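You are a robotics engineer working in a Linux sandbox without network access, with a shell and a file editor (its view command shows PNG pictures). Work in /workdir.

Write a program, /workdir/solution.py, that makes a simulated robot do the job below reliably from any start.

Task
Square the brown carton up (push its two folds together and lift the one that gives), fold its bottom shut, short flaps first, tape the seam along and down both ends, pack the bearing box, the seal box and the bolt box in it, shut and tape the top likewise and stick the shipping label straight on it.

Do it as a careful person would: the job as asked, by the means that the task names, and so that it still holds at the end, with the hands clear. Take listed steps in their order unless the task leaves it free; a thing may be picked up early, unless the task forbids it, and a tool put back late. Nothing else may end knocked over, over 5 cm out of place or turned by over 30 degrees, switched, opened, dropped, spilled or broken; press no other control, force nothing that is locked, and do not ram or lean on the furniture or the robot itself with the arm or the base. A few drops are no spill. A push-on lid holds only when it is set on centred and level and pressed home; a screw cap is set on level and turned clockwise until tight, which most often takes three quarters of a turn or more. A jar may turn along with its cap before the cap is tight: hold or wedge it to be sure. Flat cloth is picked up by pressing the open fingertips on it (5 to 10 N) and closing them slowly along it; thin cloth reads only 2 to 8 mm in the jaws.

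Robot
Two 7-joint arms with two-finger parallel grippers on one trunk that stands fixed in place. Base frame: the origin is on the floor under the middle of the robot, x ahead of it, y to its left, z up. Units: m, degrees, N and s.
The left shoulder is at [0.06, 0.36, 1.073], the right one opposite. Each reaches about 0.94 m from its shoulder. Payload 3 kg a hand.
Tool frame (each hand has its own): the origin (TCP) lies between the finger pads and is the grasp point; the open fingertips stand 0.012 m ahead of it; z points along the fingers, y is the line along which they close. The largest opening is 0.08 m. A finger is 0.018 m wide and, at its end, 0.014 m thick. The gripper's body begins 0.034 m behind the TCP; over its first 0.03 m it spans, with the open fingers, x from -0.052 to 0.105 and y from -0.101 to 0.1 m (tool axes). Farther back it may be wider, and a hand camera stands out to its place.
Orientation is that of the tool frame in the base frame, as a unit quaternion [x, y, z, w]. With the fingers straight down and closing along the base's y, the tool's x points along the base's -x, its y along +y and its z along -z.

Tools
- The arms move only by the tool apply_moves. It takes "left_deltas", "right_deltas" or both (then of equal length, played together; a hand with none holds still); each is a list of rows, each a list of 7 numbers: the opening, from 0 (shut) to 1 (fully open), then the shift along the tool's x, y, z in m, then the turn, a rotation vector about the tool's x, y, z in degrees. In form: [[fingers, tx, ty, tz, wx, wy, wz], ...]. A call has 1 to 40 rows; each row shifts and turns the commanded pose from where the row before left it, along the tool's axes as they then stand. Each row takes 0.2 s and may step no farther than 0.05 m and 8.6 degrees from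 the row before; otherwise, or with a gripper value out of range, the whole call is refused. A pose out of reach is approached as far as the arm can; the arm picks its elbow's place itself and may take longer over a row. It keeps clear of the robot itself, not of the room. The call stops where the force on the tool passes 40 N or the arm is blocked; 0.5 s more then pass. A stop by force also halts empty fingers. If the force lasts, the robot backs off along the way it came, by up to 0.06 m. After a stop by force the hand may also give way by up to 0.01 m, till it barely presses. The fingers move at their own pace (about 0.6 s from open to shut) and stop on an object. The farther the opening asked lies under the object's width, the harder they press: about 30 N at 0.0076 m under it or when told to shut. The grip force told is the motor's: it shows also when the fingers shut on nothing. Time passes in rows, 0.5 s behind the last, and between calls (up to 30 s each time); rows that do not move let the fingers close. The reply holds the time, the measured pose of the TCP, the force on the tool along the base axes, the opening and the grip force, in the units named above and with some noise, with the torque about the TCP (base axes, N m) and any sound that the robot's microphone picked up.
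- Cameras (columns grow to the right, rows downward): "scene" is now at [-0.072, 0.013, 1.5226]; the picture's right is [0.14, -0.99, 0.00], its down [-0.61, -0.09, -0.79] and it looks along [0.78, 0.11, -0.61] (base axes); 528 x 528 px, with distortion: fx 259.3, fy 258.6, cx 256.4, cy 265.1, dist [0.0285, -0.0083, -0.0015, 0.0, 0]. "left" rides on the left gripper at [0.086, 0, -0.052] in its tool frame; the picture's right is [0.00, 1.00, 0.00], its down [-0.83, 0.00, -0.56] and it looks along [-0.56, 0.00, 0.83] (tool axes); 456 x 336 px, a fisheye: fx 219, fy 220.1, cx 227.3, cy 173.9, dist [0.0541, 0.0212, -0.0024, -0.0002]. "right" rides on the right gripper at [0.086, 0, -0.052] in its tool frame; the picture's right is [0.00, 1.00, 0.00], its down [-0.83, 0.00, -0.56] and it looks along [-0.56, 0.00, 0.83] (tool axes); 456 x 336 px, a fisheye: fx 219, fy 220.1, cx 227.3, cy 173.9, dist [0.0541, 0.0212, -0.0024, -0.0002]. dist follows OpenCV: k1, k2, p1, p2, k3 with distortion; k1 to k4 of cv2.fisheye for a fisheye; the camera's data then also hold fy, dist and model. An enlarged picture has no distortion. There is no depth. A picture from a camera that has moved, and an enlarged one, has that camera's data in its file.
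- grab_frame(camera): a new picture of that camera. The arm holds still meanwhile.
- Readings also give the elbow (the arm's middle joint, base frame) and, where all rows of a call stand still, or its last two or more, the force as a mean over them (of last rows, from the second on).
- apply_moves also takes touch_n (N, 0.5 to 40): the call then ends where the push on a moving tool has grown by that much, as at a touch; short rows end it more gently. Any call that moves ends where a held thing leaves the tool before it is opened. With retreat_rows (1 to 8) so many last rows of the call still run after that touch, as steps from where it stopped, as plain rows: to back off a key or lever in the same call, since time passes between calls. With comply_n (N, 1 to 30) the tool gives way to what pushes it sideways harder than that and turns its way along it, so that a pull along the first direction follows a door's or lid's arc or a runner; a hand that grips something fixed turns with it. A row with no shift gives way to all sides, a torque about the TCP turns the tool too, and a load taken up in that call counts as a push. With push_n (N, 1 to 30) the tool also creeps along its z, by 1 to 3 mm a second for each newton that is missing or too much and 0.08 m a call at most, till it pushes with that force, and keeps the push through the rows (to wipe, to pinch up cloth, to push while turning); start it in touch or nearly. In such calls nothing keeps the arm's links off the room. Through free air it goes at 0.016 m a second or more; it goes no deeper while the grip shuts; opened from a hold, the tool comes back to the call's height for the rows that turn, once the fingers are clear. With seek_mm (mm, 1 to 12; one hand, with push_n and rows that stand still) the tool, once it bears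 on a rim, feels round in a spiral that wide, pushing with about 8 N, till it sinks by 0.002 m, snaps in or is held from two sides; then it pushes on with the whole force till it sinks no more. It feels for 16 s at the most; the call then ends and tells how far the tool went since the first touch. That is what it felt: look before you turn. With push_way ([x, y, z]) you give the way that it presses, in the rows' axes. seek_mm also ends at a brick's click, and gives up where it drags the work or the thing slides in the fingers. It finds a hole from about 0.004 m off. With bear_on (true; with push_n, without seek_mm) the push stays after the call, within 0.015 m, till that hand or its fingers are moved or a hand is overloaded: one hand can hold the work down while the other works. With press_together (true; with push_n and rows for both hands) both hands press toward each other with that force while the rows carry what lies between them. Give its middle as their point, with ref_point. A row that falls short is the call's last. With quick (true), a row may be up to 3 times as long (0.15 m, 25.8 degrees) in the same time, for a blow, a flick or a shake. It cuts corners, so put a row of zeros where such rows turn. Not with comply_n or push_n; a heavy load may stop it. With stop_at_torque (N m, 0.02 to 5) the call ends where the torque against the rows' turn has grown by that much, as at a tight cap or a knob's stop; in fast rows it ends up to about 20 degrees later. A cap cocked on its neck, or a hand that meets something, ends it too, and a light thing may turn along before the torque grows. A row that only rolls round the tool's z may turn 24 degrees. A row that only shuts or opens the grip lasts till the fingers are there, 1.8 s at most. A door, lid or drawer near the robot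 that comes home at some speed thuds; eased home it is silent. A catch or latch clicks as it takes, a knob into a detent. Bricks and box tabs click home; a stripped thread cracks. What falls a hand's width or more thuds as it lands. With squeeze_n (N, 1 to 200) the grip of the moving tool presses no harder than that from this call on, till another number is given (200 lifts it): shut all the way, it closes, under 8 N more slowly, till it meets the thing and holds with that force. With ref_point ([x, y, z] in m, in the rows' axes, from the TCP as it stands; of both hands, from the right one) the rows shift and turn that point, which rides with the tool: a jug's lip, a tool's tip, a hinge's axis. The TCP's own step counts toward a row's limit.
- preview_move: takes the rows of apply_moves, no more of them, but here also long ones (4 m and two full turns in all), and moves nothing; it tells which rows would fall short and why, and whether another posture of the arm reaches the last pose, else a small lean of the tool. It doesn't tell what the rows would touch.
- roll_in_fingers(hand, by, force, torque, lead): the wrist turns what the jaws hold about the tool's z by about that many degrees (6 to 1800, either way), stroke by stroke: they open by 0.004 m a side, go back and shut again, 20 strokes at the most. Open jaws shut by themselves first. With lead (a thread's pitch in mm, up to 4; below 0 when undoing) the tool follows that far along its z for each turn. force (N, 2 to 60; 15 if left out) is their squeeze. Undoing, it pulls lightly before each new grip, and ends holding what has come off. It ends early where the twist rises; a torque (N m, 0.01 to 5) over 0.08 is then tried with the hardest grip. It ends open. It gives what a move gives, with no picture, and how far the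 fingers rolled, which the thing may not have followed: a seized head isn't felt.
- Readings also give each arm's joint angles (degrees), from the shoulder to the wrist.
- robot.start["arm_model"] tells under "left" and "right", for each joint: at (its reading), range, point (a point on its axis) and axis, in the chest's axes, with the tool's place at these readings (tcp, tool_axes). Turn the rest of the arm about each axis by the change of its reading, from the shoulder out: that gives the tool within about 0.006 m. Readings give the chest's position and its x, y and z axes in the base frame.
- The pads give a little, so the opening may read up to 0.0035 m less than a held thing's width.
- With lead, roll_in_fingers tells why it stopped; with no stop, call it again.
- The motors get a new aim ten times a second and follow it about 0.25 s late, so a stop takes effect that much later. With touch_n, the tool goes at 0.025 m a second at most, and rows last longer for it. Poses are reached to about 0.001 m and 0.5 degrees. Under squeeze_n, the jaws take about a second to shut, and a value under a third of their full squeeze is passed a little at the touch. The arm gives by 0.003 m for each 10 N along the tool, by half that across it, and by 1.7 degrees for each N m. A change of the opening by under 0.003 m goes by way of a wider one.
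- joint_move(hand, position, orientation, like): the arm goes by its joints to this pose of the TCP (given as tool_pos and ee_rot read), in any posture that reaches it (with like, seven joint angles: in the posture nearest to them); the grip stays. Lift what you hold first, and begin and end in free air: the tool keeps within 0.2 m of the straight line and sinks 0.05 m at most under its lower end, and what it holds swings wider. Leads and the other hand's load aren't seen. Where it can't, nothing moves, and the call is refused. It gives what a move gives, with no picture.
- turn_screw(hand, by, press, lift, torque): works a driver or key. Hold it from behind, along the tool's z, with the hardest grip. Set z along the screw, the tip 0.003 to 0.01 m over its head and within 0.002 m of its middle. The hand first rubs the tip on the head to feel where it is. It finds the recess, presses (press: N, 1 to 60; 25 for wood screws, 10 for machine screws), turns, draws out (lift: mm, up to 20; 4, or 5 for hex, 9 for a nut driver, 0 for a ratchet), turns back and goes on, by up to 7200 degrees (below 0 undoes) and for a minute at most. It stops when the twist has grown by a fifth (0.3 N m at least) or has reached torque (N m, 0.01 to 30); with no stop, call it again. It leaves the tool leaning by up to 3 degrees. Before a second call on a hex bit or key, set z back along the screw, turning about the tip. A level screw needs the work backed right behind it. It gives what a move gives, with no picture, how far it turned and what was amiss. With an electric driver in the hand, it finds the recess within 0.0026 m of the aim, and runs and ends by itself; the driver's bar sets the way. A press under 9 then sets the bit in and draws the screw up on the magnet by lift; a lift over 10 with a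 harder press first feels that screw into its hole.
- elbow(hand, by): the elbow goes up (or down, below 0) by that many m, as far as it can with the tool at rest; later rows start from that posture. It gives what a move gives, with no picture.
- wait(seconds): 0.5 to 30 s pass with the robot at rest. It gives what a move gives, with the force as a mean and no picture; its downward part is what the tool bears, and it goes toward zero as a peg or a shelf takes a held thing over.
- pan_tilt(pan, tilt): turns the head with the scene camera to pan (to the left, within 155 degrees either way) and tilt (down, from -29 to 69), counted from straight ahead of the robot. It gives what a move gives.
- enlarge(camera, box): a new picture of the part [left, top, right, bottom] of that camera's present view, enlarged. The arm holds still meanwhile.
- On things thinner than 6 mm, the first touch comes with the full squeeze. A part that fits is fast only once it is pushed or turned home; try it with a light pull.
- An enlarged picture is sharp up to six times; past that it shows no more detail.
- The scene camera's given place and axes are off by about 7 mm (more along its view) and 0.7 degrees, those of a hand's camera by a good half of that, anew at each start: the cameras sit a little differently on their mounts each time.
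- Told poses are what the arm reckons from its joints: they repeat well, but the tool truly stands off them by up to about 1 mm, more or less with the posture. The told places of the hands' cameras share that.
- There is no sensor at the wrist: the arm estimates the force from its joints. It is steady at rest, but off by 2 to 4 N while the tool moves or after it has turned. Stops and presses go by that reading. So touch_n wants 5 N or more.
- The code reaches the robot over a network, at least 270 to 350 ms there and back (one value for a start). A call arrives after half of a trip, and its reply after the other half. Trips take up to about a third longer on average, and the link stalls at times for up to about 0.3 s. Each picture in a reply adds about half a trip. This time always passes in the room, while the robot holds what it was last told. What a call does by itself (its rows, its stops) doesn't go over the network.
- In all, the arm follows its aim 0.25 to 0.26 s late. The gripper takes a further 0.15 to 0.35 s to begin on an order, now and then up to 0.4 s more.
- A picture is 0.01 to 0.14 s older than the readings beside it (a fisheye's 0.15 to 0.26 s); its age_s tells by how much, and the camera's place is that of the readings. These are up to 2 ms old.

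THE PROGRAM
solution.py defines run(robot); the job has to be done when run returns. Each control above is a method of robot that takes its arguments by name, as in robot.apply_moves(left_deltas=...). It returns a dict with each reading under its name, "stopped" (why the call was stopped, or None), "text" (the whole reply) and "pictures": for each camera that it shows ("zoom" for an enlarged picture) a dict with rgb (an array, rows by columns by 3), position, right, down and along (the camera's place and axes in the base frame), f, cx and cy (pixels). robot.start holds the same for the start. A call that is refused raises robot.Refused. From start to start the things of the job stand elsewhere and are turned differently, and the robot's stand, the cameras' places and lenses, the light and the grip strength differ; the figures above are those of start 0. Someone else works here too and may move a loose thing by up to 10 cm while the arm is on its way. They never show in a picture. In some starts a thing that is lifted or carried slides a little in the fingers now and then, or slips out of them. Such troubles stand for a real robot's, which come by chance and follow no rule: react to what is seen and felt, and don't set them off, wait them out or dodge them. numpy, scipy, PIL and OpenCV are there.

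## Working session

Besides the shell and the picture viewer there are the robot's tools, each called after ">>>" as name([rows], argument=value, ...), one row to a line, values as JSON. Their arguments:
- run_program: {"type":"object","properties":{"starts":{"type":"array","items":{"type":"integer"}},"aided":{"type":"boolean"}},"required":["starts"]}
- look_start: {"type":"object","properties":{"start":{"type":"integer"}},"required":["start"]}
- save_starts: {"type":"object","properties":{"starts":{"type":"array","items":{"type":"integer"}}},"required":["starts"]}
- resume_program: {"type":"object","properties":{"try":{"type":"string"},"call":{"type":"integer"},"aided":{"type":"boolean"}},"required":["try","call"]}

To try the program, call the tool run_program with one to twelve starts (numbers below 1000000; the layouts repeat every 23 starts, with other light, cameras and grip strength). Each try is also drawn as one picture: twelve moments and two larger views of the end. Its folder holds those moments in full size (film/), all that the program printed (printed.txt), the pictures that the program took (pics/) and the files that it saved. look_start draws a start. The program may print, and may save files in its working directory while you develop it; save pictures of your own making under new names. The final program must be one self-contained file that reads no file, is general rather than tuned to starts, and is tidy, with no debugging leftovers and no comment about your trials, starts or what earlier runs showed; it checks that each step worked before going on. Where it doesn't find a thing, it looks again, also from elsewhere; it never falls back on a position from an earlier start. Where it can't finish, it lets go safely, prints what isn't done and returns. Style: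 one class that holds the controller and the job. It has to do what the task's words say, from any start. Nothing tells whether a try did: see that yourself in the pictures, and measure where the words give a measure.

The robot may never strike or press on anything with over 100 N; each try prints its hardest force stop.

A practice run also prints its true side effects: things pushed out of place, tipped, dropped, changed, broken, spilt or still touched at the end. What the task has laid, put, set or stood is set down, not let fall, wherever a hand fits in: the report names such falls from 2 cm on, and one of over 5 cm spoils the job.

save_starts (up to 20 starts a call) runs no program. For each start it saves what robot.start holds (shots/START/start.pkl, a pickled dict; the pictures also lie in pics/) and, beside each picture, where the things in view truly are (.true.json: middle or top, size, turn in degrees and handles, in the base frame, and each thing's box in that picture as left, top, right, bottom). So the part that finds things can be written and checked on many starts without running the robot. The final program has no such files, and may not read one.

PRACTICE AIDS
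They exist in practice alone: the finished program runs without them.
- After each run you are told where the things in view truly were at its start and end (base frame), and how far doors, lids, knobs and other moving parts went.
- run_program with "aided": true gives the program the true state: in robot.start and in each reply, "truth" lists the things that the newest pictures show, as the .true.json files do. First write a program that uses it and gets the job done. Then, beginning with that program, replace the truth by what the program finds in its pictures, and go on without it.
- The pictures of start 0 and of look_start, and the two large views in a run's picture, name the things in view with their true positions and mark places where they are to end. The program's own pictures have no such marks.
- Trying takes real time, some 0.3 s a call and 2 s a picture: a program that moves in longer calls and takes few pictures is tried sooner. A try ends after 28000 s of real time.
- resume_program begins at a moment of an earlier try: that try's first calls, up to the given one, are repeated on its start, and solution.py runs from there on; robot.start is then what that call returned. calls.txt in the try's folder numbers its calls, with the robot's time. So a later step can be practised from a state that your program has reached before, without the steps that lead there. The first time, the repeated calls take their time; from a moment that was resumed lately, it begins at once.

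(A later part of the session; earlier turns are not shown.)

```bash
cd /workdir && cat src/c_vision.py
```

```text
# ---------------------------------------------------------------------------- shapes of the things

def carton_boards(corners, axis, upper, lower):
    """Each wall with its upper and lower flap, round four inner corners at half height; long walls first."""
    boards = []
    for index, (first, second) in enumerate(((0, 1), (2, 3), (1, 2), (3, 0))):
        span = corners[second] - corners[first]
        length, side = np.linalg.norm(span), unit(span)
        outward = np.cross(side, axis)
        middle, half = corners[first] + span / 2 + outward * BOARD / 2, HEIGHT / 2 - SHORT_FLAP_DROP * (index > 1)
        boards.append((middle, np.column_stack([axis, outward, side]), vec(half, BOARD / 2, (length - SLOT) / 2)))
        for up, folds in ((axis, upper), (-axis, lower)):
            edge, normal = flap_axes(outward, folds[index], up)
            boards.append((middle + up * half + edge * FLAP / 2, np.column_stack([edge, normal, side]),
                           vec(FLAP / 2, BOARD / 2, length / 2 - SLOT)))
    return boards


def lying_shape(x, y, bearing, shear):
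    """The carton on one long wall, opened to `shear`: 0 is flat and 90 is square."""
    side = heading(bearing + 90)
    rise = (Z * sin(shear) - side * cos(shear)) * WIDTH
    left, right = (at_height(vec(x, y, 0) + (side * sign * LENGTH - rise) / 2, TABLE + BOARD) for sign in (1, -1))
    return carton_boards([left, right, right + rise, left + rise], -heading(bearing), [0] * 4, [0] * 4)


def standing_shape(rim, x, y, bearing, shear, *folds):
    """The carton with its upper flaps at their folds; bottom up, it stands on its other flaps."""
    middle, along, across = vec(x, y, rim - HEIGHT / 2), heading(bearing + 90), heading(bearing + 90 - shear)
    corners = [middle + (along * a * LENGTH + across * b * WIDTH) / 2 for a, b in ((1, -1), (-1, -1), (-1, 1), (1, 1))]
    return carton_boards(corners, Z, folds, [0 if rim == RIM_BOTTOM_UP else 90] * 4)


def gun_shape(point, axes):
    """The blue parts of the tape gun: its handle, then its roll's hub as a star of bars."""
    bar = HUB_RADIUS * vec(0.994, 0.198, 0.03)
    return [(point + axes @ HANDLE, axes, HANDLE_SIZE / 2),
            *[(point + axes @ HUB, axes @ rotation(Z, angle), bar) for angle in np.arange(0, 180, 22.5)]]


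def label_shape(x, y, bearing, height=LABEL_HEIGHT):
    return [(vec(x, y, height), rotation(Z, bearing), vec(LABEL_LENGTH / 2, LABEL_WIDTH / 2, 0.0002))]


def hanging_shape(pinch, axes, droop):
    """The label held by its first strip, with the other two hanging down from it by `droop`."""
    fold, hanging = pinch + axes[:, 0] * (STRIP - PINCH_DEPTH), axes @ rotation(Y, droop)
    return [(fold - axes[:, 0] * STRIP / 2, axes, vec(STRIP / 2, LABEL_WIDTH / 2, 0.0002)),
            (fold + hanging[:, 0] * STRIP, hanging, vec(STRIP, LABEL_WIDTH / 2, 0.0002))]


def feeder_shape(x, y, bearing):
    return [block(vec(x, y, 0) + heading(bearing) * FEEDER_OFFSET, bearing, FEEDER_SIZE)]


# ---------------------------------------------------------------------------- pictures

def remounted(view, mount):
    """A view with its camera shifted (m) and turned (rad) by the errors of its mount."""
    return dict(view, position=view["position"] + view["axes"] @ mount[:3],
                axes=view["axes"] @ Rotation.from_rotvec(mount[3:]).as_matrix())


def hidden_by(solids, views):
    return [dict(view, screens=[*view["screens"], *solids]) for view in views]


def project(view, points):
    """Where points fall in a view's picture."""
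    local = (points - view["position"]) @ view["axes"]
    radius = np.hypot(local[..., 0], local[..., 1]) + 1e-9
    angle = np.arctan2(radius, local[..., 2])
    bent = angle * np.polyval([*view["dist"][::-1], 1], np.minimum(angle, 1.6) ** 2)
    return local[..., :2] * (bent / radius)[..., None] * view["focal"] + view["centre"]


def sample(image, pixels):
    """An image's values at a list or a grid of places between its pixels."""
    values = cv2.remap(image, np.array(pixels, np.float32, ndmin=3), None, cv2.INTER_LINEAR)
    return values.reshape(pixels.shape[:-1] + image.shape[2:])


def bench_grid(height, span=BENCH_SPAN):
    return np.stack(np.meshgrid(np.arange(*BENCH_DEPTH, CELL), np.arange(*span, CELL), height, indexing="ij"), -1)[:, :, 0]


def log_colours(rgb):
    return np.log(cv2.GaussianBlur(rgb, (0, 0), 0.7) + 4)


def on_bench(view, image):
    """The values that an image has where the view shows the bench, or what stands on it."""
    points = bench_grid(TABLE)[20:-25:3, 25:-25:3]
    return sample(image, project(view, points))[in_sight(view, points)]


def bench_grey(view):
    """The bench's colour, which tells the camera's colour cast: the commonest that is not warm like cardboard."""
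    shades = on_bench(view, log_colours(view["rgb"]))
    warmth = shades[:, 0] - shades[:, 2]
    return np.median(shades[np.abs(warmth - np.percentile(warmth, 15)) < 0.08], axis=0)


def colour_layers(view, grey):
    """How much each pixel has of each thing's colour, from 0 to 1."""
    def ramp(values, low, high):
        return np.clip((values - low) / (high - low), 0, 1)

    def without_print(layer):
        return cv2.morphologyEx(layer, cv2.MORPH_CLOSE, np.ones((5, 5)))

    red, green, blue = np.moveaxis(log_colours(view["rgb"]) - grey, 2, 0)
    pale = ramp(np.maximum(np.abs(red - green), np.abs(blue - green)), 0.25, 0.12)
    bench = pale * (np.abs(green - np.percentile([0, *on_bench(view, green)], 60) + 0.03) < 0.3)
    level = cv2.GaussianBlur(bench * green, (0, 0), 25) / (cv2.GaussianBlur(bench, (0, 0), 25) + 1e-4)
    white = ramp(green - level, 0.12, 0.28) * pale
    hues = (ramp(blue - red, 0.25, 0.55), ramp(green - np.maximum(red, blue), 0.15, 0.35),
            ramp(2 * (red - green) - (red - blue), 0.25, 0.55))
    board = ramp(red - blue, 0.22, 0.4)
    return {"carton": board, "not carton": 1 - board,
            "carton's bulk": np.float32(binary_fill_holes(binary_closing(board > 0.5, iterations=5))),
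            "tape": ramp(red - blue, 0.7, 0.9), "tape gun": hues[0], "label": without_print(white),
            **{name: without_print(np.maximum(hue, 0.7 * white)) for name, hue in zip(BOXES, hues)}}


def first_hit(origin, points, solids):
    """Where the sight line to each point first meets a solid, as a share of the way to the point."""
    nearest = np.full(points.shape[:-1], np.inf)
    for middle, axes, half in solids:
        start, way = (origin - middle) @ axes, (points - origin) @ axes + 1e-12
        low, high = (-half - start) / way, (half - start) / way
        enter, leave = np.minimum(low, high).max(axis=-1), np.maximum(low, high).min(axis=-1)
        nearest = np.where((enter < leave) & (enter > 0), np.minimum(nearest, enter), nearest)
    return nearest


def in_sight(view, points):
    seen = sample(view["field"], project(view, points)) > 0.99
    seen[seen] = first_hit(view["position"], points[seen], view["screens"]) > 1
    return seen


def edge_marks(solids, spacing):
    """Marks along the edges of solids: each mark's solid, its place in half sizes, and its edge's axis."""
    marks = []
    for index, (_, _, half) in enumerate(solids):
        for axis in range(3):
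            count = int(2 * half[axis] / spacing)
            marks += [(index, (*corner[:axis], (2 * k + 1) / count - 1, *corner[axis:]), axis)
                      for corner in itertools.product((1, -1), repeat=2) for k in range(count)]
    return [np.array(column) for column in zip(*marks)]


def marked_points(solids, owners, places):
    middles, axes, halves = (np.array(column)[owners] for column in zip(*solids))
    return middles + np.einsum("nij,nj->ni", axes, places * halves)


def outline(view, solids, marks):
    """The marks on the solids' outline in a view, their pixels, the outward normals there and the metres a pixel."""
    def covered(rays):
        return np.isfinite(first_hit(view["position"], rays, solids))

    owners, places, directions = marks
    points = marked_points(solids, owners, places)
    along = np.array([axes for _, axes, _ in solids])[owners, :, directions]
    aside = np.cross(along, points - view["position"]) * 0.001
    left, right = covered(points + aside), covered(points - aside)
    aside[left] *= -1
    clear_cut = covered(points - aside * 16) & ~covered(points + aside * 16)
    chosen = np.flatnonzero((left != right) & clear_cut & in_sight(view, points))
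    points = points[chosen]
    pixels = project(view, points)
    tangents = project(view, points + along[chosen] * 0.001) - pixels
    normals = tangents[:, ::-1] * (1, -1) / (np.linalg.norm(tangents, axis=1, keepdims=True) + 1e-9)
    normals *= np.sign((normals * (project(view, points + aside[chosen]) - pixels)).sum(axis=1))[:, None]
    return chosen, pixels, normals, np.linalg.norm(points - view["position"], axis=1) / view["focal"][0]


def find_edges(view, colour, pixels, normals, reach):
    """How far out along each normal a colour ends, in pixels, and whether it ends there at all."""
    offsets = np.arange(-reach - 3, reach + 3.1, 0.5)
    lines = [pixels[:, None] + normals[:, None] * offsets[:, None] + normals[:, None, ::-1] * (slide, -slide)
             for slide in (-1.5, 0, 1.5)]
    share, rgb = (np.mean([sample(view[layer], line) for line in lines], axis=0) for layer in (colour, "rgb"))
    drop, contrast = share[:, :-8] - share[:, 8:], np.linalg.norm(rgb[:, 3:-5] - rgb[:, 5:-3], axis=2)
    offsets = offsets[4:-4]
    best = np.argmax(drop * np.exp(-0.5 * (offsets / reach) ** 2), axis=1)
    contrast *= np.abs(offsets - offsets[best][:, None]) <= 2
    weights = np.maximum(contrast - 0.6 * contrast.max(axis=1, keepdims=True), 0) + 1e-9
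    return weights @ offsets / weights.sum(axis=1), drop[np.arange(len(best)), best] > 0.35


def fit_outline(scene, colour, guess, spread, reaches=(0.016, 0.01, 0.006, 0.004, 0.003, 0.003), spacing=0.008):
    """Lay a shape's outline on the edges of a colour; scene(*values) gives the views and the shape.

    `spread` is how far each value may be off its guess.  Gives the values, and the share of the
    outline that then lies on an edge.
    """
    guess, spread = np.array(guess, float), np.array(spread, float)
    marks, change, agreement = edge_marks(scene(*guess)[1], spacing), np.zeros(len(guess)), 0.0
    for reach in reaches:
        views, solids = scene(*guess + change * spread)
        nudged = [scene(*guess + (change + nudge) * spread) for nudge in np.eye(len(guess)) * 0.01]
        slopes, misses, total = [], [], 0
        for index, view in enumerate(views):
            chosen, pixels, normals, sizes = outline(view, solids, marks)
            if len(chosen):
                offsets, found = find_edges(view, colour, pixels, normals, max(2, round(reach / np.median(sizes))))
                moved = [project(others[index], marked_points(shape, marks[0][chosen], marks[1][chosen])) - pixels
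                         for others, shape in nudged]
                slopes += list(np.einsum("knj,nj,n->nk", moved, normals, sizes)[found] / 0.01)
                misses += list((offsets * sizes)[found])
                total += len(chosen)
        if len(misses) < 10:
            return guess, 0.0
        slopes, misses, step = np.array(slopes), np.array(misses), np.zeros(len(guess))
        for scale in np.geomspace(reach, max(reach / 5, 0.001), 8):
            weighted = slopes.T / (scale ** 2 + (misses - slopes @ step) ** 2)
            step = np.linalg.solve(weighted @ slopes + np.eye(len(guess)), weighted @ misses - change)
        change += step
        agreement = np.sum(np.abs(misses - slopes @ step) < 0.0025) / total
    return guess + change * spread, agreement


def search(views, colour, solids, heights, bearings, span=BENCH_SPAN):
    """The place and bearing at which a colour best fills the solids' footprint at all `heights`, and only that."""
    layers = []
    for view, height in itertools.product(views, heights):
        points = bench_grid(height, span)
        layers.append(np.where(in_sight(view, points), sample(view[colour], project(view, points)), np.nan))
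    corners = np.array([[middle + axes @ (half * (a, b, 0)) for a, b in ((1, 1), (1, -1), (-1, -1), (-1, 1))]
                        for middle, axes, half in solids])
    size, best = int(np.linalg.norm(corners[..., :2], axis=2).max() / CELL) + 5, (-math.inf,)
    plan = np.pad(np.nan_to_num(np.fmin.reduce(layers), nan=0.25).astype(np.float32), size)
    for bearing in bearings:
        inside = np.zeros((2 * size + 1, 2 * size + 1), np.float32)
        for polygon in corners @ rotation(Z, bearing).T:
            cv2.fillConvexPoly(inside, np.round(polygon[:, 1::-1] / CELL + size).astype(np.int32), 1)
        around = cv2.dilate(inside, np.ones((9, 9))) - inside
        scores = cv2.matchTemplate(plan, inside / inside.sum() - around / around.sum() * 0.7, cv2.TM_CCORR)
        row, column = np.unravel_index(scores.argmax(), scores.shape)
        best = max(best, (scores[row, column], BENCH_DEPTH[0] + row * CELL, span[0] + column * CELL, bearing))
    return best[1:]


# ---------------------------------------------------------------------------- making things out in views

def best_fit(fits):
    """The first of some fits that agrees well, else the best of them."""
    best = (None, -1.0)
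    for fit in fits:
        best = max(best, fit, key=lambda pair: pair[1])
        if best[1] > GOOD_FIT:
            break
    return best


def search_lying(views, shear):
    """Roughly the x, y and bearing of the lying carton, if it is opened to `shear`."""
    top = TABLE + BOARD + WIDTH * sin(shear)
    width, heights = (LENGTH, (TABLE, (TABLE + top) / 2, top)) if shear > 45 else (LENGTH + WIDTH, (top,))
    return search(views, "carton's bulk", [block(0 * X, 0, (HEIGHT + 2 * FLAP, width, 0))], heights, range(-45, 46, 3))


def make_out_lying(views, expected):
    """The lying carton's x, y, bearing and shear."""
    def fit(shear):
        return fit_outline(lambda *values: (views, lying_shape(*values)), "carton", (*search_lying(views, shear), shear),
                           (0.02, 0.02, 5, 10))

    return best_fit(fit(shear) for shear in (expected, 2, 85, 20, 65, 40, 110))


def make_out_standing(views, rim, expected):
    """The standing carton's x, y, bearing, shear and folds; a flap that makes no outline keeps its expected fold."""
    def fit(guess, **options):
        return fit_outline(lambda *values: (views, standing_shape(rim, *values)), "carton", guess,
                           (0.02, 0.02, 5, 2, 8, 8, 8, 8), **options)

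    body = block(0 * X, 0, (WIDTH + BOARD, LENGTH + BOARD, 0))
    place = search(views, "carton's bulk", [body], np.linspace(TABLE, rim, 4), range(-44, 136, 4))
    values, agreement = fit((*place, 90, *expected))
    for flap in range(4, 8):
        if agreement < GOOD_FIT:
            trials = [fit([*values[:flap], fold, *values[flap + 1:]], reaches=(0.012, 0.004), spacing=0.016)
                      for fold in (-40, -20, 0, 25, 55, 90)]
            better = fit(max(trials, key=lambda trial: trial[1])[0], reaches=(0.006, 0.004, 0.003))
            if better[1] > agreement + 0.04:
                values, agreement = better
    return values, agreement


def make_out_thing(views, colour, shape, height, bearings, span=BENCH_SPAN):
    """The x, y and bearing of a small thing whose top is at `height`; shape(x, y, bearing) gives its solids.

    Its lowest edges are left out, as in the shade they look like the bench.
    """
    place = search(views, colour, shape(0, 0, 0), [height], bearings, span)
    views = hidden_by([block(WORK_SPOT, 0, (2, 2, 0.014))], views)
    return fit_outline(lambda *values: (views, shape(*values)), colour, place, (0.01, 0.01, 8),
                       reaches=(0.008, 0.005, 0.004, 0.003), spacing=0.004)


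def make_out_gun(views):
    return make_out_thing(views, "tape gun", lambda x, y, bearing: gun_shape(vec(x, y, HANDLE_HEIGHT), rotation(Z, bearing)),
                          HANDLE_HEIGHT + 0.018, range(-180, 180, 5), (BENCH_SPAN[0], 0.05))


def make_out_label(views):
    return make_out_thing(views, "label", label_shape, LABEL_HEIGHT, range(-75, 76, 5), (0.1, BENCH_SPAN[1]))


def make_out_box(views, name):
    size = BOXES[name]
    return make_out_thing(views, name, lambda x, y, bearing: [block(vec(x, y, 0), bearing, size)], TABLE + size[2],
                          range(0, 180, 6), (-0.15, BENCH_SPAN[1]))
```

```bash
cd /workdir && cat src/f_carton.py; cat dev/vis.py
```

```text
    # ------------------------------------------------------------------------ setting the carton up

    def carton_axes(self):
        """The middle of the carton's upper opening, and the directions across and along its seam."""
        return at_height(self.centre, self.rim), heading(self.bearing), heading(self.bearing + 90)

    def square_up(self):
        """Make the next move toward a square carton."""
        if self.shear > 45:
            self.true_corners()
        elif np.linalg.norm(self.centre - WORK_SPOT) < 0.01 and abs(self.bearing) < 3:
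            self.open_carton()
        else:
            self.slide_flat_carton()

    def slide_flat_carton(self):
        """Slide the flat carton to the work spot under the fingertips, clear of the other things."""
        def pressing(share, height):
            centre, bearing = self.centre + (WORK_SPOT - self.centre) * share, self.bearing * (1 - share)
            return [fingertips(at_height(centre + side * 0.085, TABLE + height), leaning(side))
                    for side in (heading(bearing + 90), heading(bearing - 90))]

        self.begin("flat", *pressing(0, 0))
        self.move_both(pressing(0, 0.025), jaws=0.6)
        self.move_both(pressing(0, 0.005), step=0.005)
        self.move_both(*[pressing(share, 0.005) for share in np.linspace(0, 1, 6)], step=0.008)
        self.move_both(pressing(1, 0.02), step=0.01)

    def open_carton(self):
        """Push the two folds together, lift the one that gives, and bend the corners past square."""
        def pinch(angle, press=None):
            middle = self.centre - heading(self.bearing + 90) * np.interp(angle, [30, 120], [0, 0.026])
            return fold_pinch(middle, self.bearing, angle, press)

        self.begin("flat", *pinch(2, -0.008))
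        self.move_both([shifted(pose, Z * 0.02) for pose in pinch(2, -0.008)], jaws=0.6)
        self.move_both(pinch(2, -0.008), pinch(2), step=0.004)
        self.move_both(*[pinch(angle) for angle in (*range(3, 12), *range(12, 133, 3))])
        self.call("wait", seconds=CREASE_TIME)
        self.move_both(*[pinch(angle) for angle in range(129, 86, -3)])
        side = heading(self.bearing + 90)
        self.move_both([shifted(pose, side * away + Z * 0.03) for pose, away in zip(pinch(87), (0.03, -0.03))],
                       step=0.02)
        self.shear = 80.0

    def true_corners(self):
        """Draw the top of the lying carton sideways until its corners are right angles."""
        def on_top(shear, press):
            side = heading(self.bearing + 90)
            aside = WIDTH * (cos(self.shear) / 2 - cos(shear)) - 0.05
            return fingertips(self.centre + side * aside + Z * (TABLE + 2 * BOARD + WIDTH * sin(shear) - press),
                              leaning(-side))

        self.begin("flat", right=on_top(self.shear, 0))
        self.move(right=on_top(self.shear, -0.015), jaws=0.6)
        self.move(right=[on_top(shear, 0.004) for shear in np.linspace(self.shear, 90.5, 7)], step=0.005)
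        self.move(right=on_top(90.5, -0.01), step=0.004)
        self.shear = 90.0

    def tip(self, centre, across, half, pitches, clear, goal):
        """Clamp the carton between the hands, lift it to `clear`, tip it and set it down at `goal`."""
        def set_down():
            self.carried = None
            self.move_both(clamp(goal + Z * 0.01, Y, held, end), step=0.02)
            self.move_both(clamp(goal, Y, held, end), step=0.004)
            self.move_both(clamp(goal, Y, half + 0.018, end), step=0.008)

        (start, end), held = pitches, half - 0.005
        self.move_both(clamp(centre, across, held, start), step=0.008)
        if (self.give("left") - self.give("right")) @ across < 0.004:
            raise RuntimeError("the carton is not between the hands")
        self.carried = ("left", set_down)
        self.move_both(clamp(at_height(centre, clear), across, held, start),
                       *[clamp(at_height(centre + (goal - centre) * k, clear), unit(across + (Y - across) * k), held,
                               start + (end - start) * k) for k in np.linspace(0, 1, 14)], step=0.02)
        set_down()

    def stand_bottom_up(self):
        """Tip the lying carton onto its top flaps."""
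        self.persist("squaring the carton up", self.is_square, self.square_up)
        centre, across = at_height(self.centre, TABLE + BOARD + WIDTH / 2), heading(self.bearing + 90)
        half = LENGTH / 2 + BOARD
        self.begin("tip", *clamp(centre, across, half + 0.02, 35))
        self.move_both(clamp(centre, across, half + 0.02, 35), jaws=1.0)
        self.tip(centre, across, half, (35, -55), 0.90, at_height(WORK_SPOT, RIM_BOTTOM_UP - HEIGHT / 2))
        self.lying = False

    def turn_upright(self):
        """Turn the carton over onto its taped bottom, by two quarter turns about its cross axis."""
        self.find_carton()
        half = WIDTH / 2 + BOARD
        centre = at_height(self.centre, RIM_BOTTOM_UP - HEIGHT / 2)
        spot, across = at_height(WORK_SPOT, centre[2]), heading(self.bearing)
        pitch = 12
        self.begin("turn", *clamp(centre, across, half + 0.03, pitch), height=0.1)
        self.move_both(clamp(centre, across, half + 0.02, pitch), jaws=0.8)
        self.move_both(*[clamp(centre + (spot - centre) * k + Z * min(0.008, 0.032 * k, 0.032 * (1 - k)),
                               heading(self.bearing + (90 - self.bearing) * k), half - 0.005, pitch)
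                         for k in np.linspace(0, 1, 9)], clamp(spot, Y, half + 0.018, pitch), step=0.008)
        for clear, height in ((0.925, TABLE + BOARD + LENGTH / 2), (0.875, RIM_UPRIGHT - HEIGHT / 2 + 0.001)):
            self.move_both(*[clamp(spot, Y, half + 0.018, angle) for angle in np.linspace(pitch, -56, 12)])
            self.tip(spot, Y, half, (-56, 34), clear, at_height(spot, height))
            spot, pitch = at_height(spot, height), 34
        self.rim, self.folds = RIM_UPRIGHT, np.zeros(4)

    def turn_to(self, bearing, spot=WORK_SPOT):
        """Slide the standing carton round and onto a spot by one of its long flaps."""
        def holding(share, lift):
            angle = self.bearing + (bearing - self.bearing) * share
            edge, normal = flap_axes(-heading(angle), self.folds[0])
            hinge = self.centre + (spot - self.centre) * share - heading(angle) * WIDTH / 2 + Z * (self.rim + lift)
            return hinge + edge * (FLAP - 0.015) + normal * BOARD / 2, leaning(heading(angle - 90), 0, edge)

        def slide():
            grasp = holding(0, 0)
            self.begin("slide", right=grasp)
            self.move(right=[shifted(grasp, -grasp[1][:, 2] * 0.05), grasp], step=0.025, jaws=0.6)
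            self.grip("right", 0.0)
            self.move(right=[holding(share, 0.001) for share in np.linspace(0, 1, 16)], step=0.01)
            self.grip("right", 0.5)

        self.persist("sliding the carton round", lambda: self.stands_at(bearing, spot), slide)

    # ------------------------------------------------------------------------ flaps

    def fold_short_flaps(self):
        """Fold both short flaps in at once, so that the pushes cancel, and a little too far."""
        def pushing(fold, gap=0.0):
            radius = np.interp(fold, [60, 110], [0.05, 0.036])
            poses = []
            for side in (along, -along):
                up, outward = flap_axes(side, -40)
                poses.append(on_flap_face(top + side * LENGTH / 2 - Z * SHORT_FLAP_DROP, side, fold, radius,
                                          leaning(outward * sin(25) - across * cos(25), 0, up), gap))
            return poses

        self.turn_to(0.0)
        top, across, along = self.carton_axes()
        start = min(*self.folds[SHORT], 0)
        self.begin("short", *pushing(start, 0.025))
        self.move_both([shifted(pose, Z * 0.06 + side * 0.03) for pose, side in zip(pushing(start, 0.025), (along, -along))],
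                       pushing(start, 0.025), jaws=0.0)
        self.move_both(*[pushing(fold) for fold in np.arange(120, start, -5)[::-1]])
        self.call("wait", seconds=CREASE_TIME)
        self.move_both(*[pushing(fold) for fold in range(110, 29, -10)], pushing(30, 0.02))
        self.folds[SHORT] = 63

    def fold_long_flaps(self):
        """Fold the long flaps over the short ones, and end with the left hand holding both down.

        One hand always pins the carton, or the other would push it over the table.
        """
        def pushing(hand, fold, gap=0.0):
            side, offset = (across, 0.0) if hand == "left" else (-across, -0.045)
            hinge, lean = top + side * WIDTH / 2 + along * offset, np.interp(fold, [-25, 0, 20, 45], [47, 30, 30, 38])
            if fold < 48:
                return on_flap_edge(hinge, side, fold, lean, 0.003 - gap)
            radius = np.interp(fold, [48, 85], [0.066, 0.045])
            return on_flap_face(hinge, side, fold, radius, leaning(side, lean), gap)

        self.turn_to(TAPING_BEARING)
        top, across, along = self.carton_axes()
        near, far = self.folds[LONG]
        hold = (top + across * 0.047 + Z * 0.011, leaning(across))
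        folds = np.linspace(near, 92, 28)
        pushes = [pushing("right", fold, np.interp(fold, [80, 92], [0, -0.005])) for fold in folds]
        self.begin("long", hold, pushing("right", near, 0.013))
        self.folds[LONG] = 52
        self.jaws.update(left=1.0, right=0.6)
        if far < 20:
            self.move(shifted(hold, Z * 0.05), pushing("right", near, 0.013))
            self.move(left=hold, step=0.01)
            self.move([shifted(hold, -Z * np.interp(fold, [0, 30], [0, 0.006])) for fold in folds], pushes, step=0.005)
            self.move(left=shifted(hold, Z * 0.1))
        else:
            self.move(right=pushing("right", near, 0.013))
            self.move(right=pushes, step=0.005)
        self.move(left=[pushing("left", far, 0.03), pushing("left", far, 0.011)])
        self.move(left=[pushing("left", fold) for fold in np.linspace(far, 92, 28)], step=0.005)
        self.move(left=[pushing("left", fold, 0.02) for fold in (80, 65, 50, 35)], step=0.02)
        both = self.holding_seam()
        self.move(left=[shifted(both, Z * 0.13 + across * 0.06 + along * 0.03), shifted(both, Z * 0.07 + across * 0.02)],
                  jaws=0.45)
        self.move(left=[shifted(both, Z * 0.03 + across * 0.005), both], step=0.006)
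        self.move(right=shifted(self.aim["right"], Z * 0.06 - across * 0.05 - along * 0.02), step=0.02)

    def holding_seam(self):
        """The left hand's pose with one finger on each long flap, where the tape comes last."""
        top, _, along = self.carton_axes()
        return fingertips(top + along * 0.08 + Z * (BOARD - 0.006), leaning(along, 20), HALF_FINGER)

    def spread_flaps(self, flaps):
        """Bend a pair of flaps outward, to make room for a hand."""
        def inside(fold, lift=0.0):
            return [fingertips(top + side * reach + flap_axes(side, fold)[0] * 0.055 + Z * lift,
                               leaning(side, 15), HALF_FINGER) for side in (outward, -outward)]

        bearing, spot, reach = (0, WORK_SPOT, LENGTH / 2) if flaps == SHORT else (90, PACKING_SPOT, WIDTH / 2)
        self.turn_to(bearing, spot)
        top, outward = self.carton_axes()[0], heading(self.bearing + 90 - bearing)
        self.begin("spread", *inside(14))
        self.move_both(inside(14), jaws=0.8)
        self.move_both(*[inside(fold) for fold in np.linspace(14, -80, 16)], step=0.01)
        self.move_both(inside(-50), inside(-20, 0.02), step=0.015)
        self.folds[flaps] = -38

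    def raise_long_flaps(self):
        """Push both long flaps back from outside until they stand upright again."""
        def outside(reach):
            return [fingertips(top + side * reach + Z * 0.048, leaning(side, 15), -HALF_FINGER)
                    for side in (across, -across)]

        self.turn_to(90, PACKING_SPOT)
        top, across, _ = self.carton_axes()
        self.begin("spread", *outside(0.145))
        self.move_both(outside(0.145), jaws=0.8)
        self.move_both(outside(0.075), outside(0.11), step=0.01)
        self.folds[LONG] = -15
"""vision test bench on saved see_*.pkl"""
import glob,pickle,time,sys
exec(''.join(open(f).read() for f in sorted(glob.glob('/workdir/src/[a-c]_*.py'))))
np.set_printoptions(precision=4,suppress=True,linewidth=170)
def load(d,tag=''): return [dict(pickle.load(open(f,'rb')),file=f.split('/')[-1][4:-4]) for f in sorted(glob.glob(f'/workdir/runs/{d}/see_*{tag}*.pkl'))]
def pose(D,h): return np.array(D['state'][h+'_tool_pos']),Rotation.from_quat(D['state'][h+'_ee_rot']).as_matrix()
def draw(view,solids,colour=None,k=2,reach=3,spacing=0.008):
    im=cv2.resize(np.clip(view['rgb']*1.3,0,255).astype(np.uint8),None,fx=k,fy=k,interpolation=cv2.INTER_CUBIC)
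    ch,px,n,sz=outline(view,solids,edge_marks(solids,spacing))
    off,ok=find_edges(view,colour,px,n,reach) if colour and len(px) else (np.zeros(len(px)),np.ones(len(px),bool))
    for p,q,o,g in zip(px,n,off,ok):
        a=((p+.5)*k-.5); cv2.circle(im,tuple((a*16).astype(int)),16,(0,255,0) if g and abs(o)<1.5 else (255,255,0) if g else (255,0,0),-1,cv2.LINE_AA,4)
    return im
def show(ims,cols,f='/tmp/m.png'):
    ims=ims+[ims[0]*0]*(-len(ims)%cols); cv2.imwrite(f,np.vstack([np.hstack(ims[i:i+cols]) for i in range(0,len(ims),cols)])[...,::-1])
def mkview(D,h,grey=None,mount=np.zeros(6)):
    P=D['pics'][h]; v=dict(position=P['position'],axes=np.column_stack([P['right'],P['down'],P['along']]),focal=vec(P['f'],P['fy']),centre=vec(P['cx'],P['cy']),dist=P['dist'],rgb=P['rgb'].astype(np.float32))
    v=remounted(v,mount); rows,cols=np.indices(P['rgb'].shape[:2]); a,d=cols-P['cx'],rows-P['cy']
    v['field']=((np.hypot(a,d)<245)&(d<158-.0012*a*a)).astype(np.float32)
    v['screens']=[(m,a,hf+0.003) for k in HANDS for m,a,hf in hand_blocks(pose(D,k),D['state'][k+'_opening'])[(5 if k==h else 0):]]
    return v if grey is None else dict(v,**colour_layers(v,grey))
def true_lying(T):
    H=[(w,e,vec(*t['pivot']),vec(*t['axis'])) for w in('front','back') for e in('top','bottom') for t in [T.get(f'brown carton {w} {e} flap')] if t]
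    sh=T['brown carton left wall']['now'] if 'brown carton left wall' in T else 180-T.get('brown carton back wall',{'now':178})['now']
    b=float(np.mean([wrap(math.degrees(math.atan2(a[1],a[0]))-90,180) for *_,a in H]))
    c=np.mean([p+heading(b)*(.0505 if e=='bottom' else -.0505)+heading(b+90)*WIDTH*cos(sh)*(.5 if w=='back' else -.5) for w,e,p,a in H],0); return vec(c[0],c[1],b,sh)
def true_stand(D):
    T=D['truth']; G=lambda ws:[(w,vec(*t['pivot']),vec(*t['axis'])) for w in ws for e in('top','bottom') for t in [T.get(f'brown carton {w} {e} flap')] if t]
    H=G(('front','back'))
    if not H: return None
    b=float(np.mean([wrap(math.degrees(math.atan2(a[1],a[0]))-135,180)+45 for *_,a in H])); d=heading(b)*(WIDTH+BOARD)/2; out=[]
    for w,p,a in H: g=np.sign(d@(D['job']['centre']-p)); out.append(p+d*g); flip=(g>0)!=(w=='front')
    c=np.mean(out,0); k='bottom' if D['job']['rim']>.9 else 'top'; f=[T.get(f'brown carton {w} {k} flap',{}).get('now',np.nan) for w in('front','back','left','right')]
    if flip: f[:2]=f[1],f[0]
    return vec(c[0],c[1],b,90,*f)
def rem(v,m): return remounted(v,m[:6])
RUNS={0:['058_start0'],1:['058_start1'],2:['058_start2'],3:['058_start3'],9:['056_start9','057_start9']}

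_C={}
def cal(st):
    if st not in _C:
        M=pickle.load(open('/tmp/mounts.pkl','rb')); F=load(f'060_start{st}')[0]; _C[st]={h:(bench_grey(mkview(F,h)),M[st,6][i]) for i,h in enumerate(HANDS)}
    return _C[st]
def views(st,D): return [mkview(D,h,*cal(st)[h]) for h in D['pics'] if h!='scene']
def V2(D):
    out=[]
    for v in D['views']:
        v=dict(v,rgb=np.float32(v['rgb'])); r,c=np.indices(v['rgb'].shape[:2]); a,d=c-v['centre'][0],r-v['centre'][1]
        v['field']=np.float32((np.hypot(a,d)<245)&(d<158-.0012*a*a)) if v['camera']!='scene' else np.ones(r.shape,np.float32)
        out.append(dict(v,**colour_layers(v,v['grey'])))
    return out
def get(d,n): return pickle.load(open(glob.glob(f'/workdir/runs/{d}/see_{n:03d}_*')[0],'rb'))
```

```bash
cd /workdir && cat src/h_pack.py src/i_label.py src/b_arm.py
```

```text
    # ------------------------------------------------------------------------ packing

    def obstacles(self, but=None):
        """The feeder with its label, the loose boxes and the carton, as solids."""
        centre, bearing = self.label
        return [*feeder_shape(*centre[:2], bearing), *label_shape(*centre[:2], bearing), *self.carton_shape(),
                *[block(*place, BOXES[name]) for name, place in self.boxes.items() if name != but]]

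    def placings(self, name):
        """Poses that put a box on the pile, tilted so that the hand fits between the spread flaps."""
        length, width, height = BOXES[name]
        top, across, _ = self.carton_axes()
        pile_height = sum(size[2] for other, size in BOXES.items() if other not in self.boxes)
        pile = at_height(top + across * PILE_OFFSET, TABLE + BOARD + pile_height)
        for tilt, offset in itertools.product((26, 16, 8), (0.12, 0, -0.12, -0.24)):
            grip = vec(offset * length, 0, min(height + 0.001, 0.028))
            place = (pile + rotation(Z, self.bearing) @ grip, leaning(across, -tilt))
            room = clearance(swept(place, width, (0, 0.02, 0.05)), self.carton_shape()[:6])
            if room > -0.003:
                yield room, grip, tilt, place

    def packing_way(self, name, centre, placings, spare=0.0):
        """For a box at `centre`, the best posture, grasp, way and placing pose that the arm can follow, if any."""
        length, width, _ = BOXES[name]
        obstacles, options = self.obstacles(but=name), []
        turns = range(0, 360, 90 if length == width else 180)
        for (inside, grip, tilt, place), turn in itertools.product(placings, turns):
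            azimuth = (self.boxes[name][1] + turn + 60) % 360 - 60
            grasp = (at_height(centre, TABLE) + rotation(Z, azimuth) @ grip, leaning(heading(azimuth), -tilt))
            if self.stretch("left", grasp) < FULL_STRETCH - spare:
                room = clearance(swept(grasp, width + 0.02, (0, 0.04, 0.08)), obstacles)
                if room > 0.004 + spare:
                    merit = min(room, inside, 0.012) - abs(grip[0]) * 0.3 - abs(azimuth - 90) * 2e-5
                    options.append((merit, self.carrying_way(grasp, place, azimuth, tilt)))
        for _, (grasp, *carry, place) in sorted(options, key=lambda option: -option[0])[:3 if spare else 8]:
            posture, margin = self.plan("left", [carry[0], grasp, *carry, place], obstacles)
            if margin > 5 + 1000 * spare:
                return posture, grasp, carry, place
        return None

    def carrying_way(self, grasp, place, azimuth, tilt):
        """From a grasp over the flaps to the placing pose, turning the way that the wrist can."""
        start, goal = (at_height(pose[0], self.rim + 0.135) for pose in (grasp, place))
        over = [(start + (goal - start) * k, leaning(heading(azimuth + (self.bearing - azimuth) * k), -tilt))
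                for k in np.linspace(0, 1, 5)]
        return [grasp, *over, place]

    def drag_route(self, name, placings):
        """The posture and the poses for the first leg of the shortest drag that takes a box to where it can be gripped.

        The search goes over a grid of places and a few azimuths of the hand; each change of azimuth begins a leg.
        """
        def place(cell):
            return centre + vec(*cell, 0) * 0.015

        @lru_cache(None)
        def pressing(cell, azimuth):
            point = at_height(place(cell), TABLE + BOXES[name][2])
            free = clearance([block(point, bearing, BOXES[name])], obstacles) > 0.006
            if cell != (0, 0) and not (free and point[0] > NEAREST_PLACE and 0 < point[1] < LEFT_LIMIT - 0.05):
                return None
            poses = (fingertips(point, leaning(heading(azimuth), lean), math.copysign(HALF_FINGER, lean))
                     for lean in sorted(range(-59, 30, 2), key=abs))
            near = itertools.islice((pose for pose in poses if self.stretch("left", pose) < FULL_STRETCH - 0.001), 0, 24, 3)
            return next((pose for pose in near if clearance(hand_blocks(pose, 0.02), obstacles) > 0), None)

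        def onward(cell, azimuth):
            steps = [(math.hypot(x, y), ((cell[0] + x, cell[1] + y), azimuth))
                     for x, y in itertools.product((-1, 0, 1), repeat=2)] if azimuth is not None else []
            turns = [(12 + abs(other) / 20, (cell, other)) for other in (-35, -15, 0, 15, 50, 90)]
            return [(cost, stop) for cost, stop in steps + turns if stop not in cramped and pressing(*stop)]

        @lru_cache(None)
        def grippable(cell):
            return cell != (0, 0) and self.packing_way(name, place(cell), placings, spare=0.004)

        (centre, bearing), obstacles, cramped = self.boxes[name], self.obstacles(but=name), set()
        while route := shortest_route(((0, 0), None), onward, lambda cell, _: grippable(cell)):
            tight = {stop for stop in route if self.plan("left", [pressing(*stop)], obstacles)[1] < 2}
            if not tight:
                leg = [pressing(*stop) for stop in itertools.takewhile(lambda stop: stop[1] == route[0][1], route)]
                return self.plan("left", [lifted(leg[0], HOVER), *leg, lifted(leg[-1], HOVER)], obstacles)[0], leg
            cramped |= tight
        raise RuntimeError(f"there is no way to reach the {name}")

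    def drag_box(self, name, posture, way):
        self.swing_to("left", lifted(way[0], HOVER), posture)
        self.move(left=shifted(way[0], Z * 0.06), jaws=0.25)
        self.confirm(name, "left", [block(*self.boxes[name], BOXES[name])])
        self.move(left=shifted(way[0], Z * 0.012))
        self.move(left=[shifted(pose, -Z * 0.002) for pose in way], step=0.005)
        self.move(left=shifted(way[-1], Z * 0.01), step=0.004)
        self.move(left=lifted(way[-1], HOVER))

    def pack_box(self, name):
        """Put a box on the pile in the middle of the carton, after dragging it into reach if need be."""
        def put_back():
            self.move(left=[lifted(self.aim["left"], carry[0][0][2]), *carry[2::-1], shifted(grasp, Z * 0.02)])
            self.move(left=grasp, step=0.005)

        self.turn_to(90, PACKING_SPOT)
        self.stand_aside()
        for _ in range(5):
            self.find_boxes(list(BOXES)[list(BOXES).index(name):])
            placings = list(self.placings(name))
            if way := self.packing_way(name, self.boxes[name][0], placings):
                break
            self.drag_box(name, *self.drag_route(name, placings))
        else:
            raise RuntimeError(f"the {name} cannot be gripped")
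        posture, grasp, carry, place = way
        width = BOXES[name][1]
        self.swing_to("left", carry[0], posture)
        self.move(left=shifted(grasp, Z * 0.07), jaws=min(1.0, (width + 0.02) / SPAN))
        self.confirm(name, "left", [block(*self.boxes[name], BOXES[name])])
        self.move(left=grasp, step=0.01)
        if abs(self.grip("left", 0.0) - width) > 0.005:
            raise RuntimeError(f"the {name} is not in the hand")
        self.carried = ("left", put_back)
        self.move(left=shifted(grasp, Z * 0.02), step=0.01)
        self.move(left=carry)
        self.confirm("carton", "scene", self.carton_shape())
        self.move(left=shifted(place, Z * 0.04), step=0.015)
        self.move(left=lifted(place, grasp[0][2] + BOARD - 0.004), step=0.003, touch_n=8)
        self.grip("left", (width + 0.012) / SPAN)
        self.carried = None
        self.move(left=carry[-1], step=0.02)

    # ------------------------------------------------------------------------ label

    def label_at(self, far_end, bearing, slope, bend=45):
        """The pose that holds the label by its first strip, bent up by `bend`, the others rising at `slope`."""
        ahead = heading(bearing)
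        fold = far_end + (Z * sin(slope) - ahead * cos(slope)) * 2 * STRIP
        pinch = fold + (Z * sin(bend) - ahead * cos(bend)) * (STRIP - PINCH_DEPTH)
        label_axes = rotation(Z, bearing) @ rotation(Y, 45)
        hold_point, hold_axes = self.label_hold
        axes = label_axes @ hold_axes.T
        return pinch - axes @ hold_point, axes

    def label_spot(self):
        """Where the label's far end belongs on the carton, and the label's bearing there."""
        top, across, along = self.carton_axes()
        return top + across * LABEL_OFFSET - along * LABEL_LENGTH / 2 + Z * BOARD, self.bearing - 90

    def take_label(self):
        """Lift the label's overhanging end on one finger, pinch it and peel the label off its feeder."""
        self.find_boxes([])
        centre, bearing = self.label
        end, (goal, goal_bearing) = centre + heading(bearing) * LABEL_LENGTH / 2, self.label_spot()
        options = []
        for side in (Y, -Y):
            self.label_hold = (Z * TIP, leaning(side, 0, -X).T)
            before = shifted(self.label_at(end, bearing, 0, 0), -heading(bearing) * 0.04)
            way = [shifted(before, Z * 0.15), before, self.label_at(end, bearing, 0, 0),
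                   self.label_at(end, bearing, 45), self.label_at(at_height(end, self.rim + 0.06), bearing, 45),
                   self.label_at(goal + Z * 0.05, goal_bearing, 50), self.label_at(goal, goal_bearing, 0)]
            options.append((*self.plan("left", way, self.obstacles()), self.label_hold, way))
        posture, _, self.label_hold, way = max(options, key=lambda option: option[1])
        self.swing_to("left", way[0], posture)
        self.move(left=way[1], jaws=0.3, step=0.025)
        self.confirm("label", "scene", label_shape(*centre[:2], bearing))
        self.move(left=way[2], step=0.01)
        self.move(left=[self.label_at(end, bearing, 0, bend) for bend in (15, 30, 45)], step=0.003)
        self.grip("left", 0.0)
        self.move(left=[self.label_at(end, bearing, slope) for slope in range(5, 46, 5)], step=0.004)
        self.move(left=way[4:6], step=0.015, turn=4)

    def stick_label(self):
        """Lay the label down from its far end, let go of it while the other hand holds it, and press it on."""
        def pressing(distance, height):
            return fingertips(goal - heading(bearing) * distance + Z * height, leaning(heading(bearing - 10), 27),
                              HALF_FINGER)

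        self.stand_aside()
        self.take_label()
        top, across, along = self.carton_axes()
        goal, bearing = self.label_spot()
        self.move(left=self.label_at(goal - across * LABEL_OFFSET + Z * 0.02, bearing, 52), step=0.01)
        self.move(right=(top - along * 0.14 + Z * 0.14, leaning(-along, 5)))
        with contextlib.suppress(RuntimeError):
            self.label_hold = self.label_in_hand()
        self.move(left=self.label_at(goal + Z * 0.008, bearing, 52), step=0.01)
        self.move(left=[self.label_at(goal, bearing, slope) for slope in np.linspace(52, 0, 14)], step=0.003)
        self.move(right=[shifted(pressing(-0.02, 0.12), -Y * 0.05), pressing(0.0, 0.04)], jaws=0.3)
        self.move(right=[pressing(0.025, 0.008), pressing(0.025, -0.004)], step=0.004)
        held = self.aim["left"]
        self.grip("left", 0.08)
        self.move(left=shifted(held, -held[1][:, 2] * 0.025), step=0.003)
        self.move(left=shifted(held, Z * 0.15 - heading(bearing) * 0.1))
        self.park("left")
        for strips in (1.5, 2.3, 2.8):
            self.move(right=[shifted(self.aim["right"], Z * 0.012), pressing(strips * STRIP, 0.008),
                             pressing(strips * STRIP, -0.004)], step=0.003)
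        self.move(right=shifted(self.aim["right"], Z * 0.02), step=0.005)


# ---------------------------------------------------------------------------- arm kinematics

def arm_places(model, joints):
    """Tool position, tool axes, joint points and joint axes (chest frame) for many postures."""
    count = len(joints)
    turn, shift = np.tile(np.eye(3), (count, 1, 1)), np.zeros((count, 3))
    points, axes = np.empty((count, 7, 3)), np.empty((count, 7, 3))
    for i, (point, axis) in enumerate(zip(np.array(model["point"]), np.array(model["axis"]))):
        points[:, i], axes[:, i] = turn @ point + shift, turn @ axis
        step = Rotation.from_rotvec(np.outer(np.radians(joints[:, i] - model["at"][i]), unit(axis))).as_matrix()
        shift = shift + np.einsum("nij,nj->ni", turn, point - step @ point)
        turn = turn @ step
    return turn @ np.array(model["tcp"]) + shift, turn @ np.array(model["tool_axes"]).T, points, axes


def follow(model, joints, pose, rounds):
    """Take many postures to a pose by least joint motion, as the robot does with its rows."""
    low, high = np.array(model["range"]).T
    for remaining in range(rounds, -1, -1):
        tool, tool_axes, points, axes = arm_places(model, joints)
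        twist = Rotation.from_matrix(pose[1] @ tool_axes.transpose(0, 2, 1)).as_rotvec()
        error = np.hstack([pose[0] - tool, 0.3 * twist])
        miss = np.linalg.norm(error, axis=1)
        if not remaining:
            return joints, miss
        error *= np.minimum(1, 0.15 / np.maximum(miss, 1e-9))[:, None]
        jacobian = np.concatenate([np.cross(axes, tool[:, None] - points), 0.3 * axes], axis=2)
        pull = np.linalg.solve(jacobian.transpose(0, 2, 1) @ jacobian + 2e-4 * np.eye(6), error[..., None])
        joints = np.clip(joints + np.degrees((jacobian @ pull)[..., 0]), low, high)


def best_posture(model, path, present, solids):
    """The posture from which an arm best follows a path (chest frame), and its margin in degrees."""
    low, high = np.array(model["range"]).T
    seeds = np.random.default_rng(0).uniform(np.maximum(low, [-100, -40, -120, 60, -150, -20, -200]),
                                             np.minimum(high, [100, 90, 120, 150, 150, 140, 110]), (200, 7))
    joints, miss = follow(model, seeds, path[0], 30)
    joints = joints[miss < 0.0005]
    if not len(joints):
        return None, -math.inf
    first = joints = joints[np.unique(np.round(joints / 12), axis=0, return_index=True)[1]]
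    outward = np.sign(model["point"][0][1])

    def room(postures):
        _, _, points, axes = arm_places(model, postures)
        elbow = points[:, 3]
        forearm = [points[:, 5] + axes[:, 4] * back - axes[:, 5] * aside * outward for back, aside in FOREARM_BALLS]
        gaps = [np.linalg.norm(np.maximum(np.abs((ball - middle) @ sides) - half, 0), axis=1) - FOREARM_RADIUS
                for ball in forearm for middle, sides, half in solids]
        return np.minimum.reduce([np.minimum(postures - low, high - postures).min(axis=1), 2 * (postures[:, 3] - 33),
                                  700 * (LEFT_LIMIT - points[:, 3:, 1].max(axis=1)), *[1000 * gap for gap in gaps],
                                  400 * (outward * elbow[:, 1] - 0.08), 400 * (elbow[:, 2] + 0.08)])

    margin = np.full(len(first), 25.0)
    for share in np.linspace(0.2, 0.8, 4):
        margin = np.minimum(margin, room(present + (first - present) * share) + 10)
    for pose in path:
        before = joints
        joints, miss = follow(model, joints, pose, 3)
        margin = np.minimum.reduce([margin, room(joints), 30 - 15000 * miss, 55 - np.abs(joints - before).max(axis=1)])
    best = np.argmax(margin - 0.01 * np.linalg.norm(first - present, axis=1))
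    return first[best], margin[best]
```

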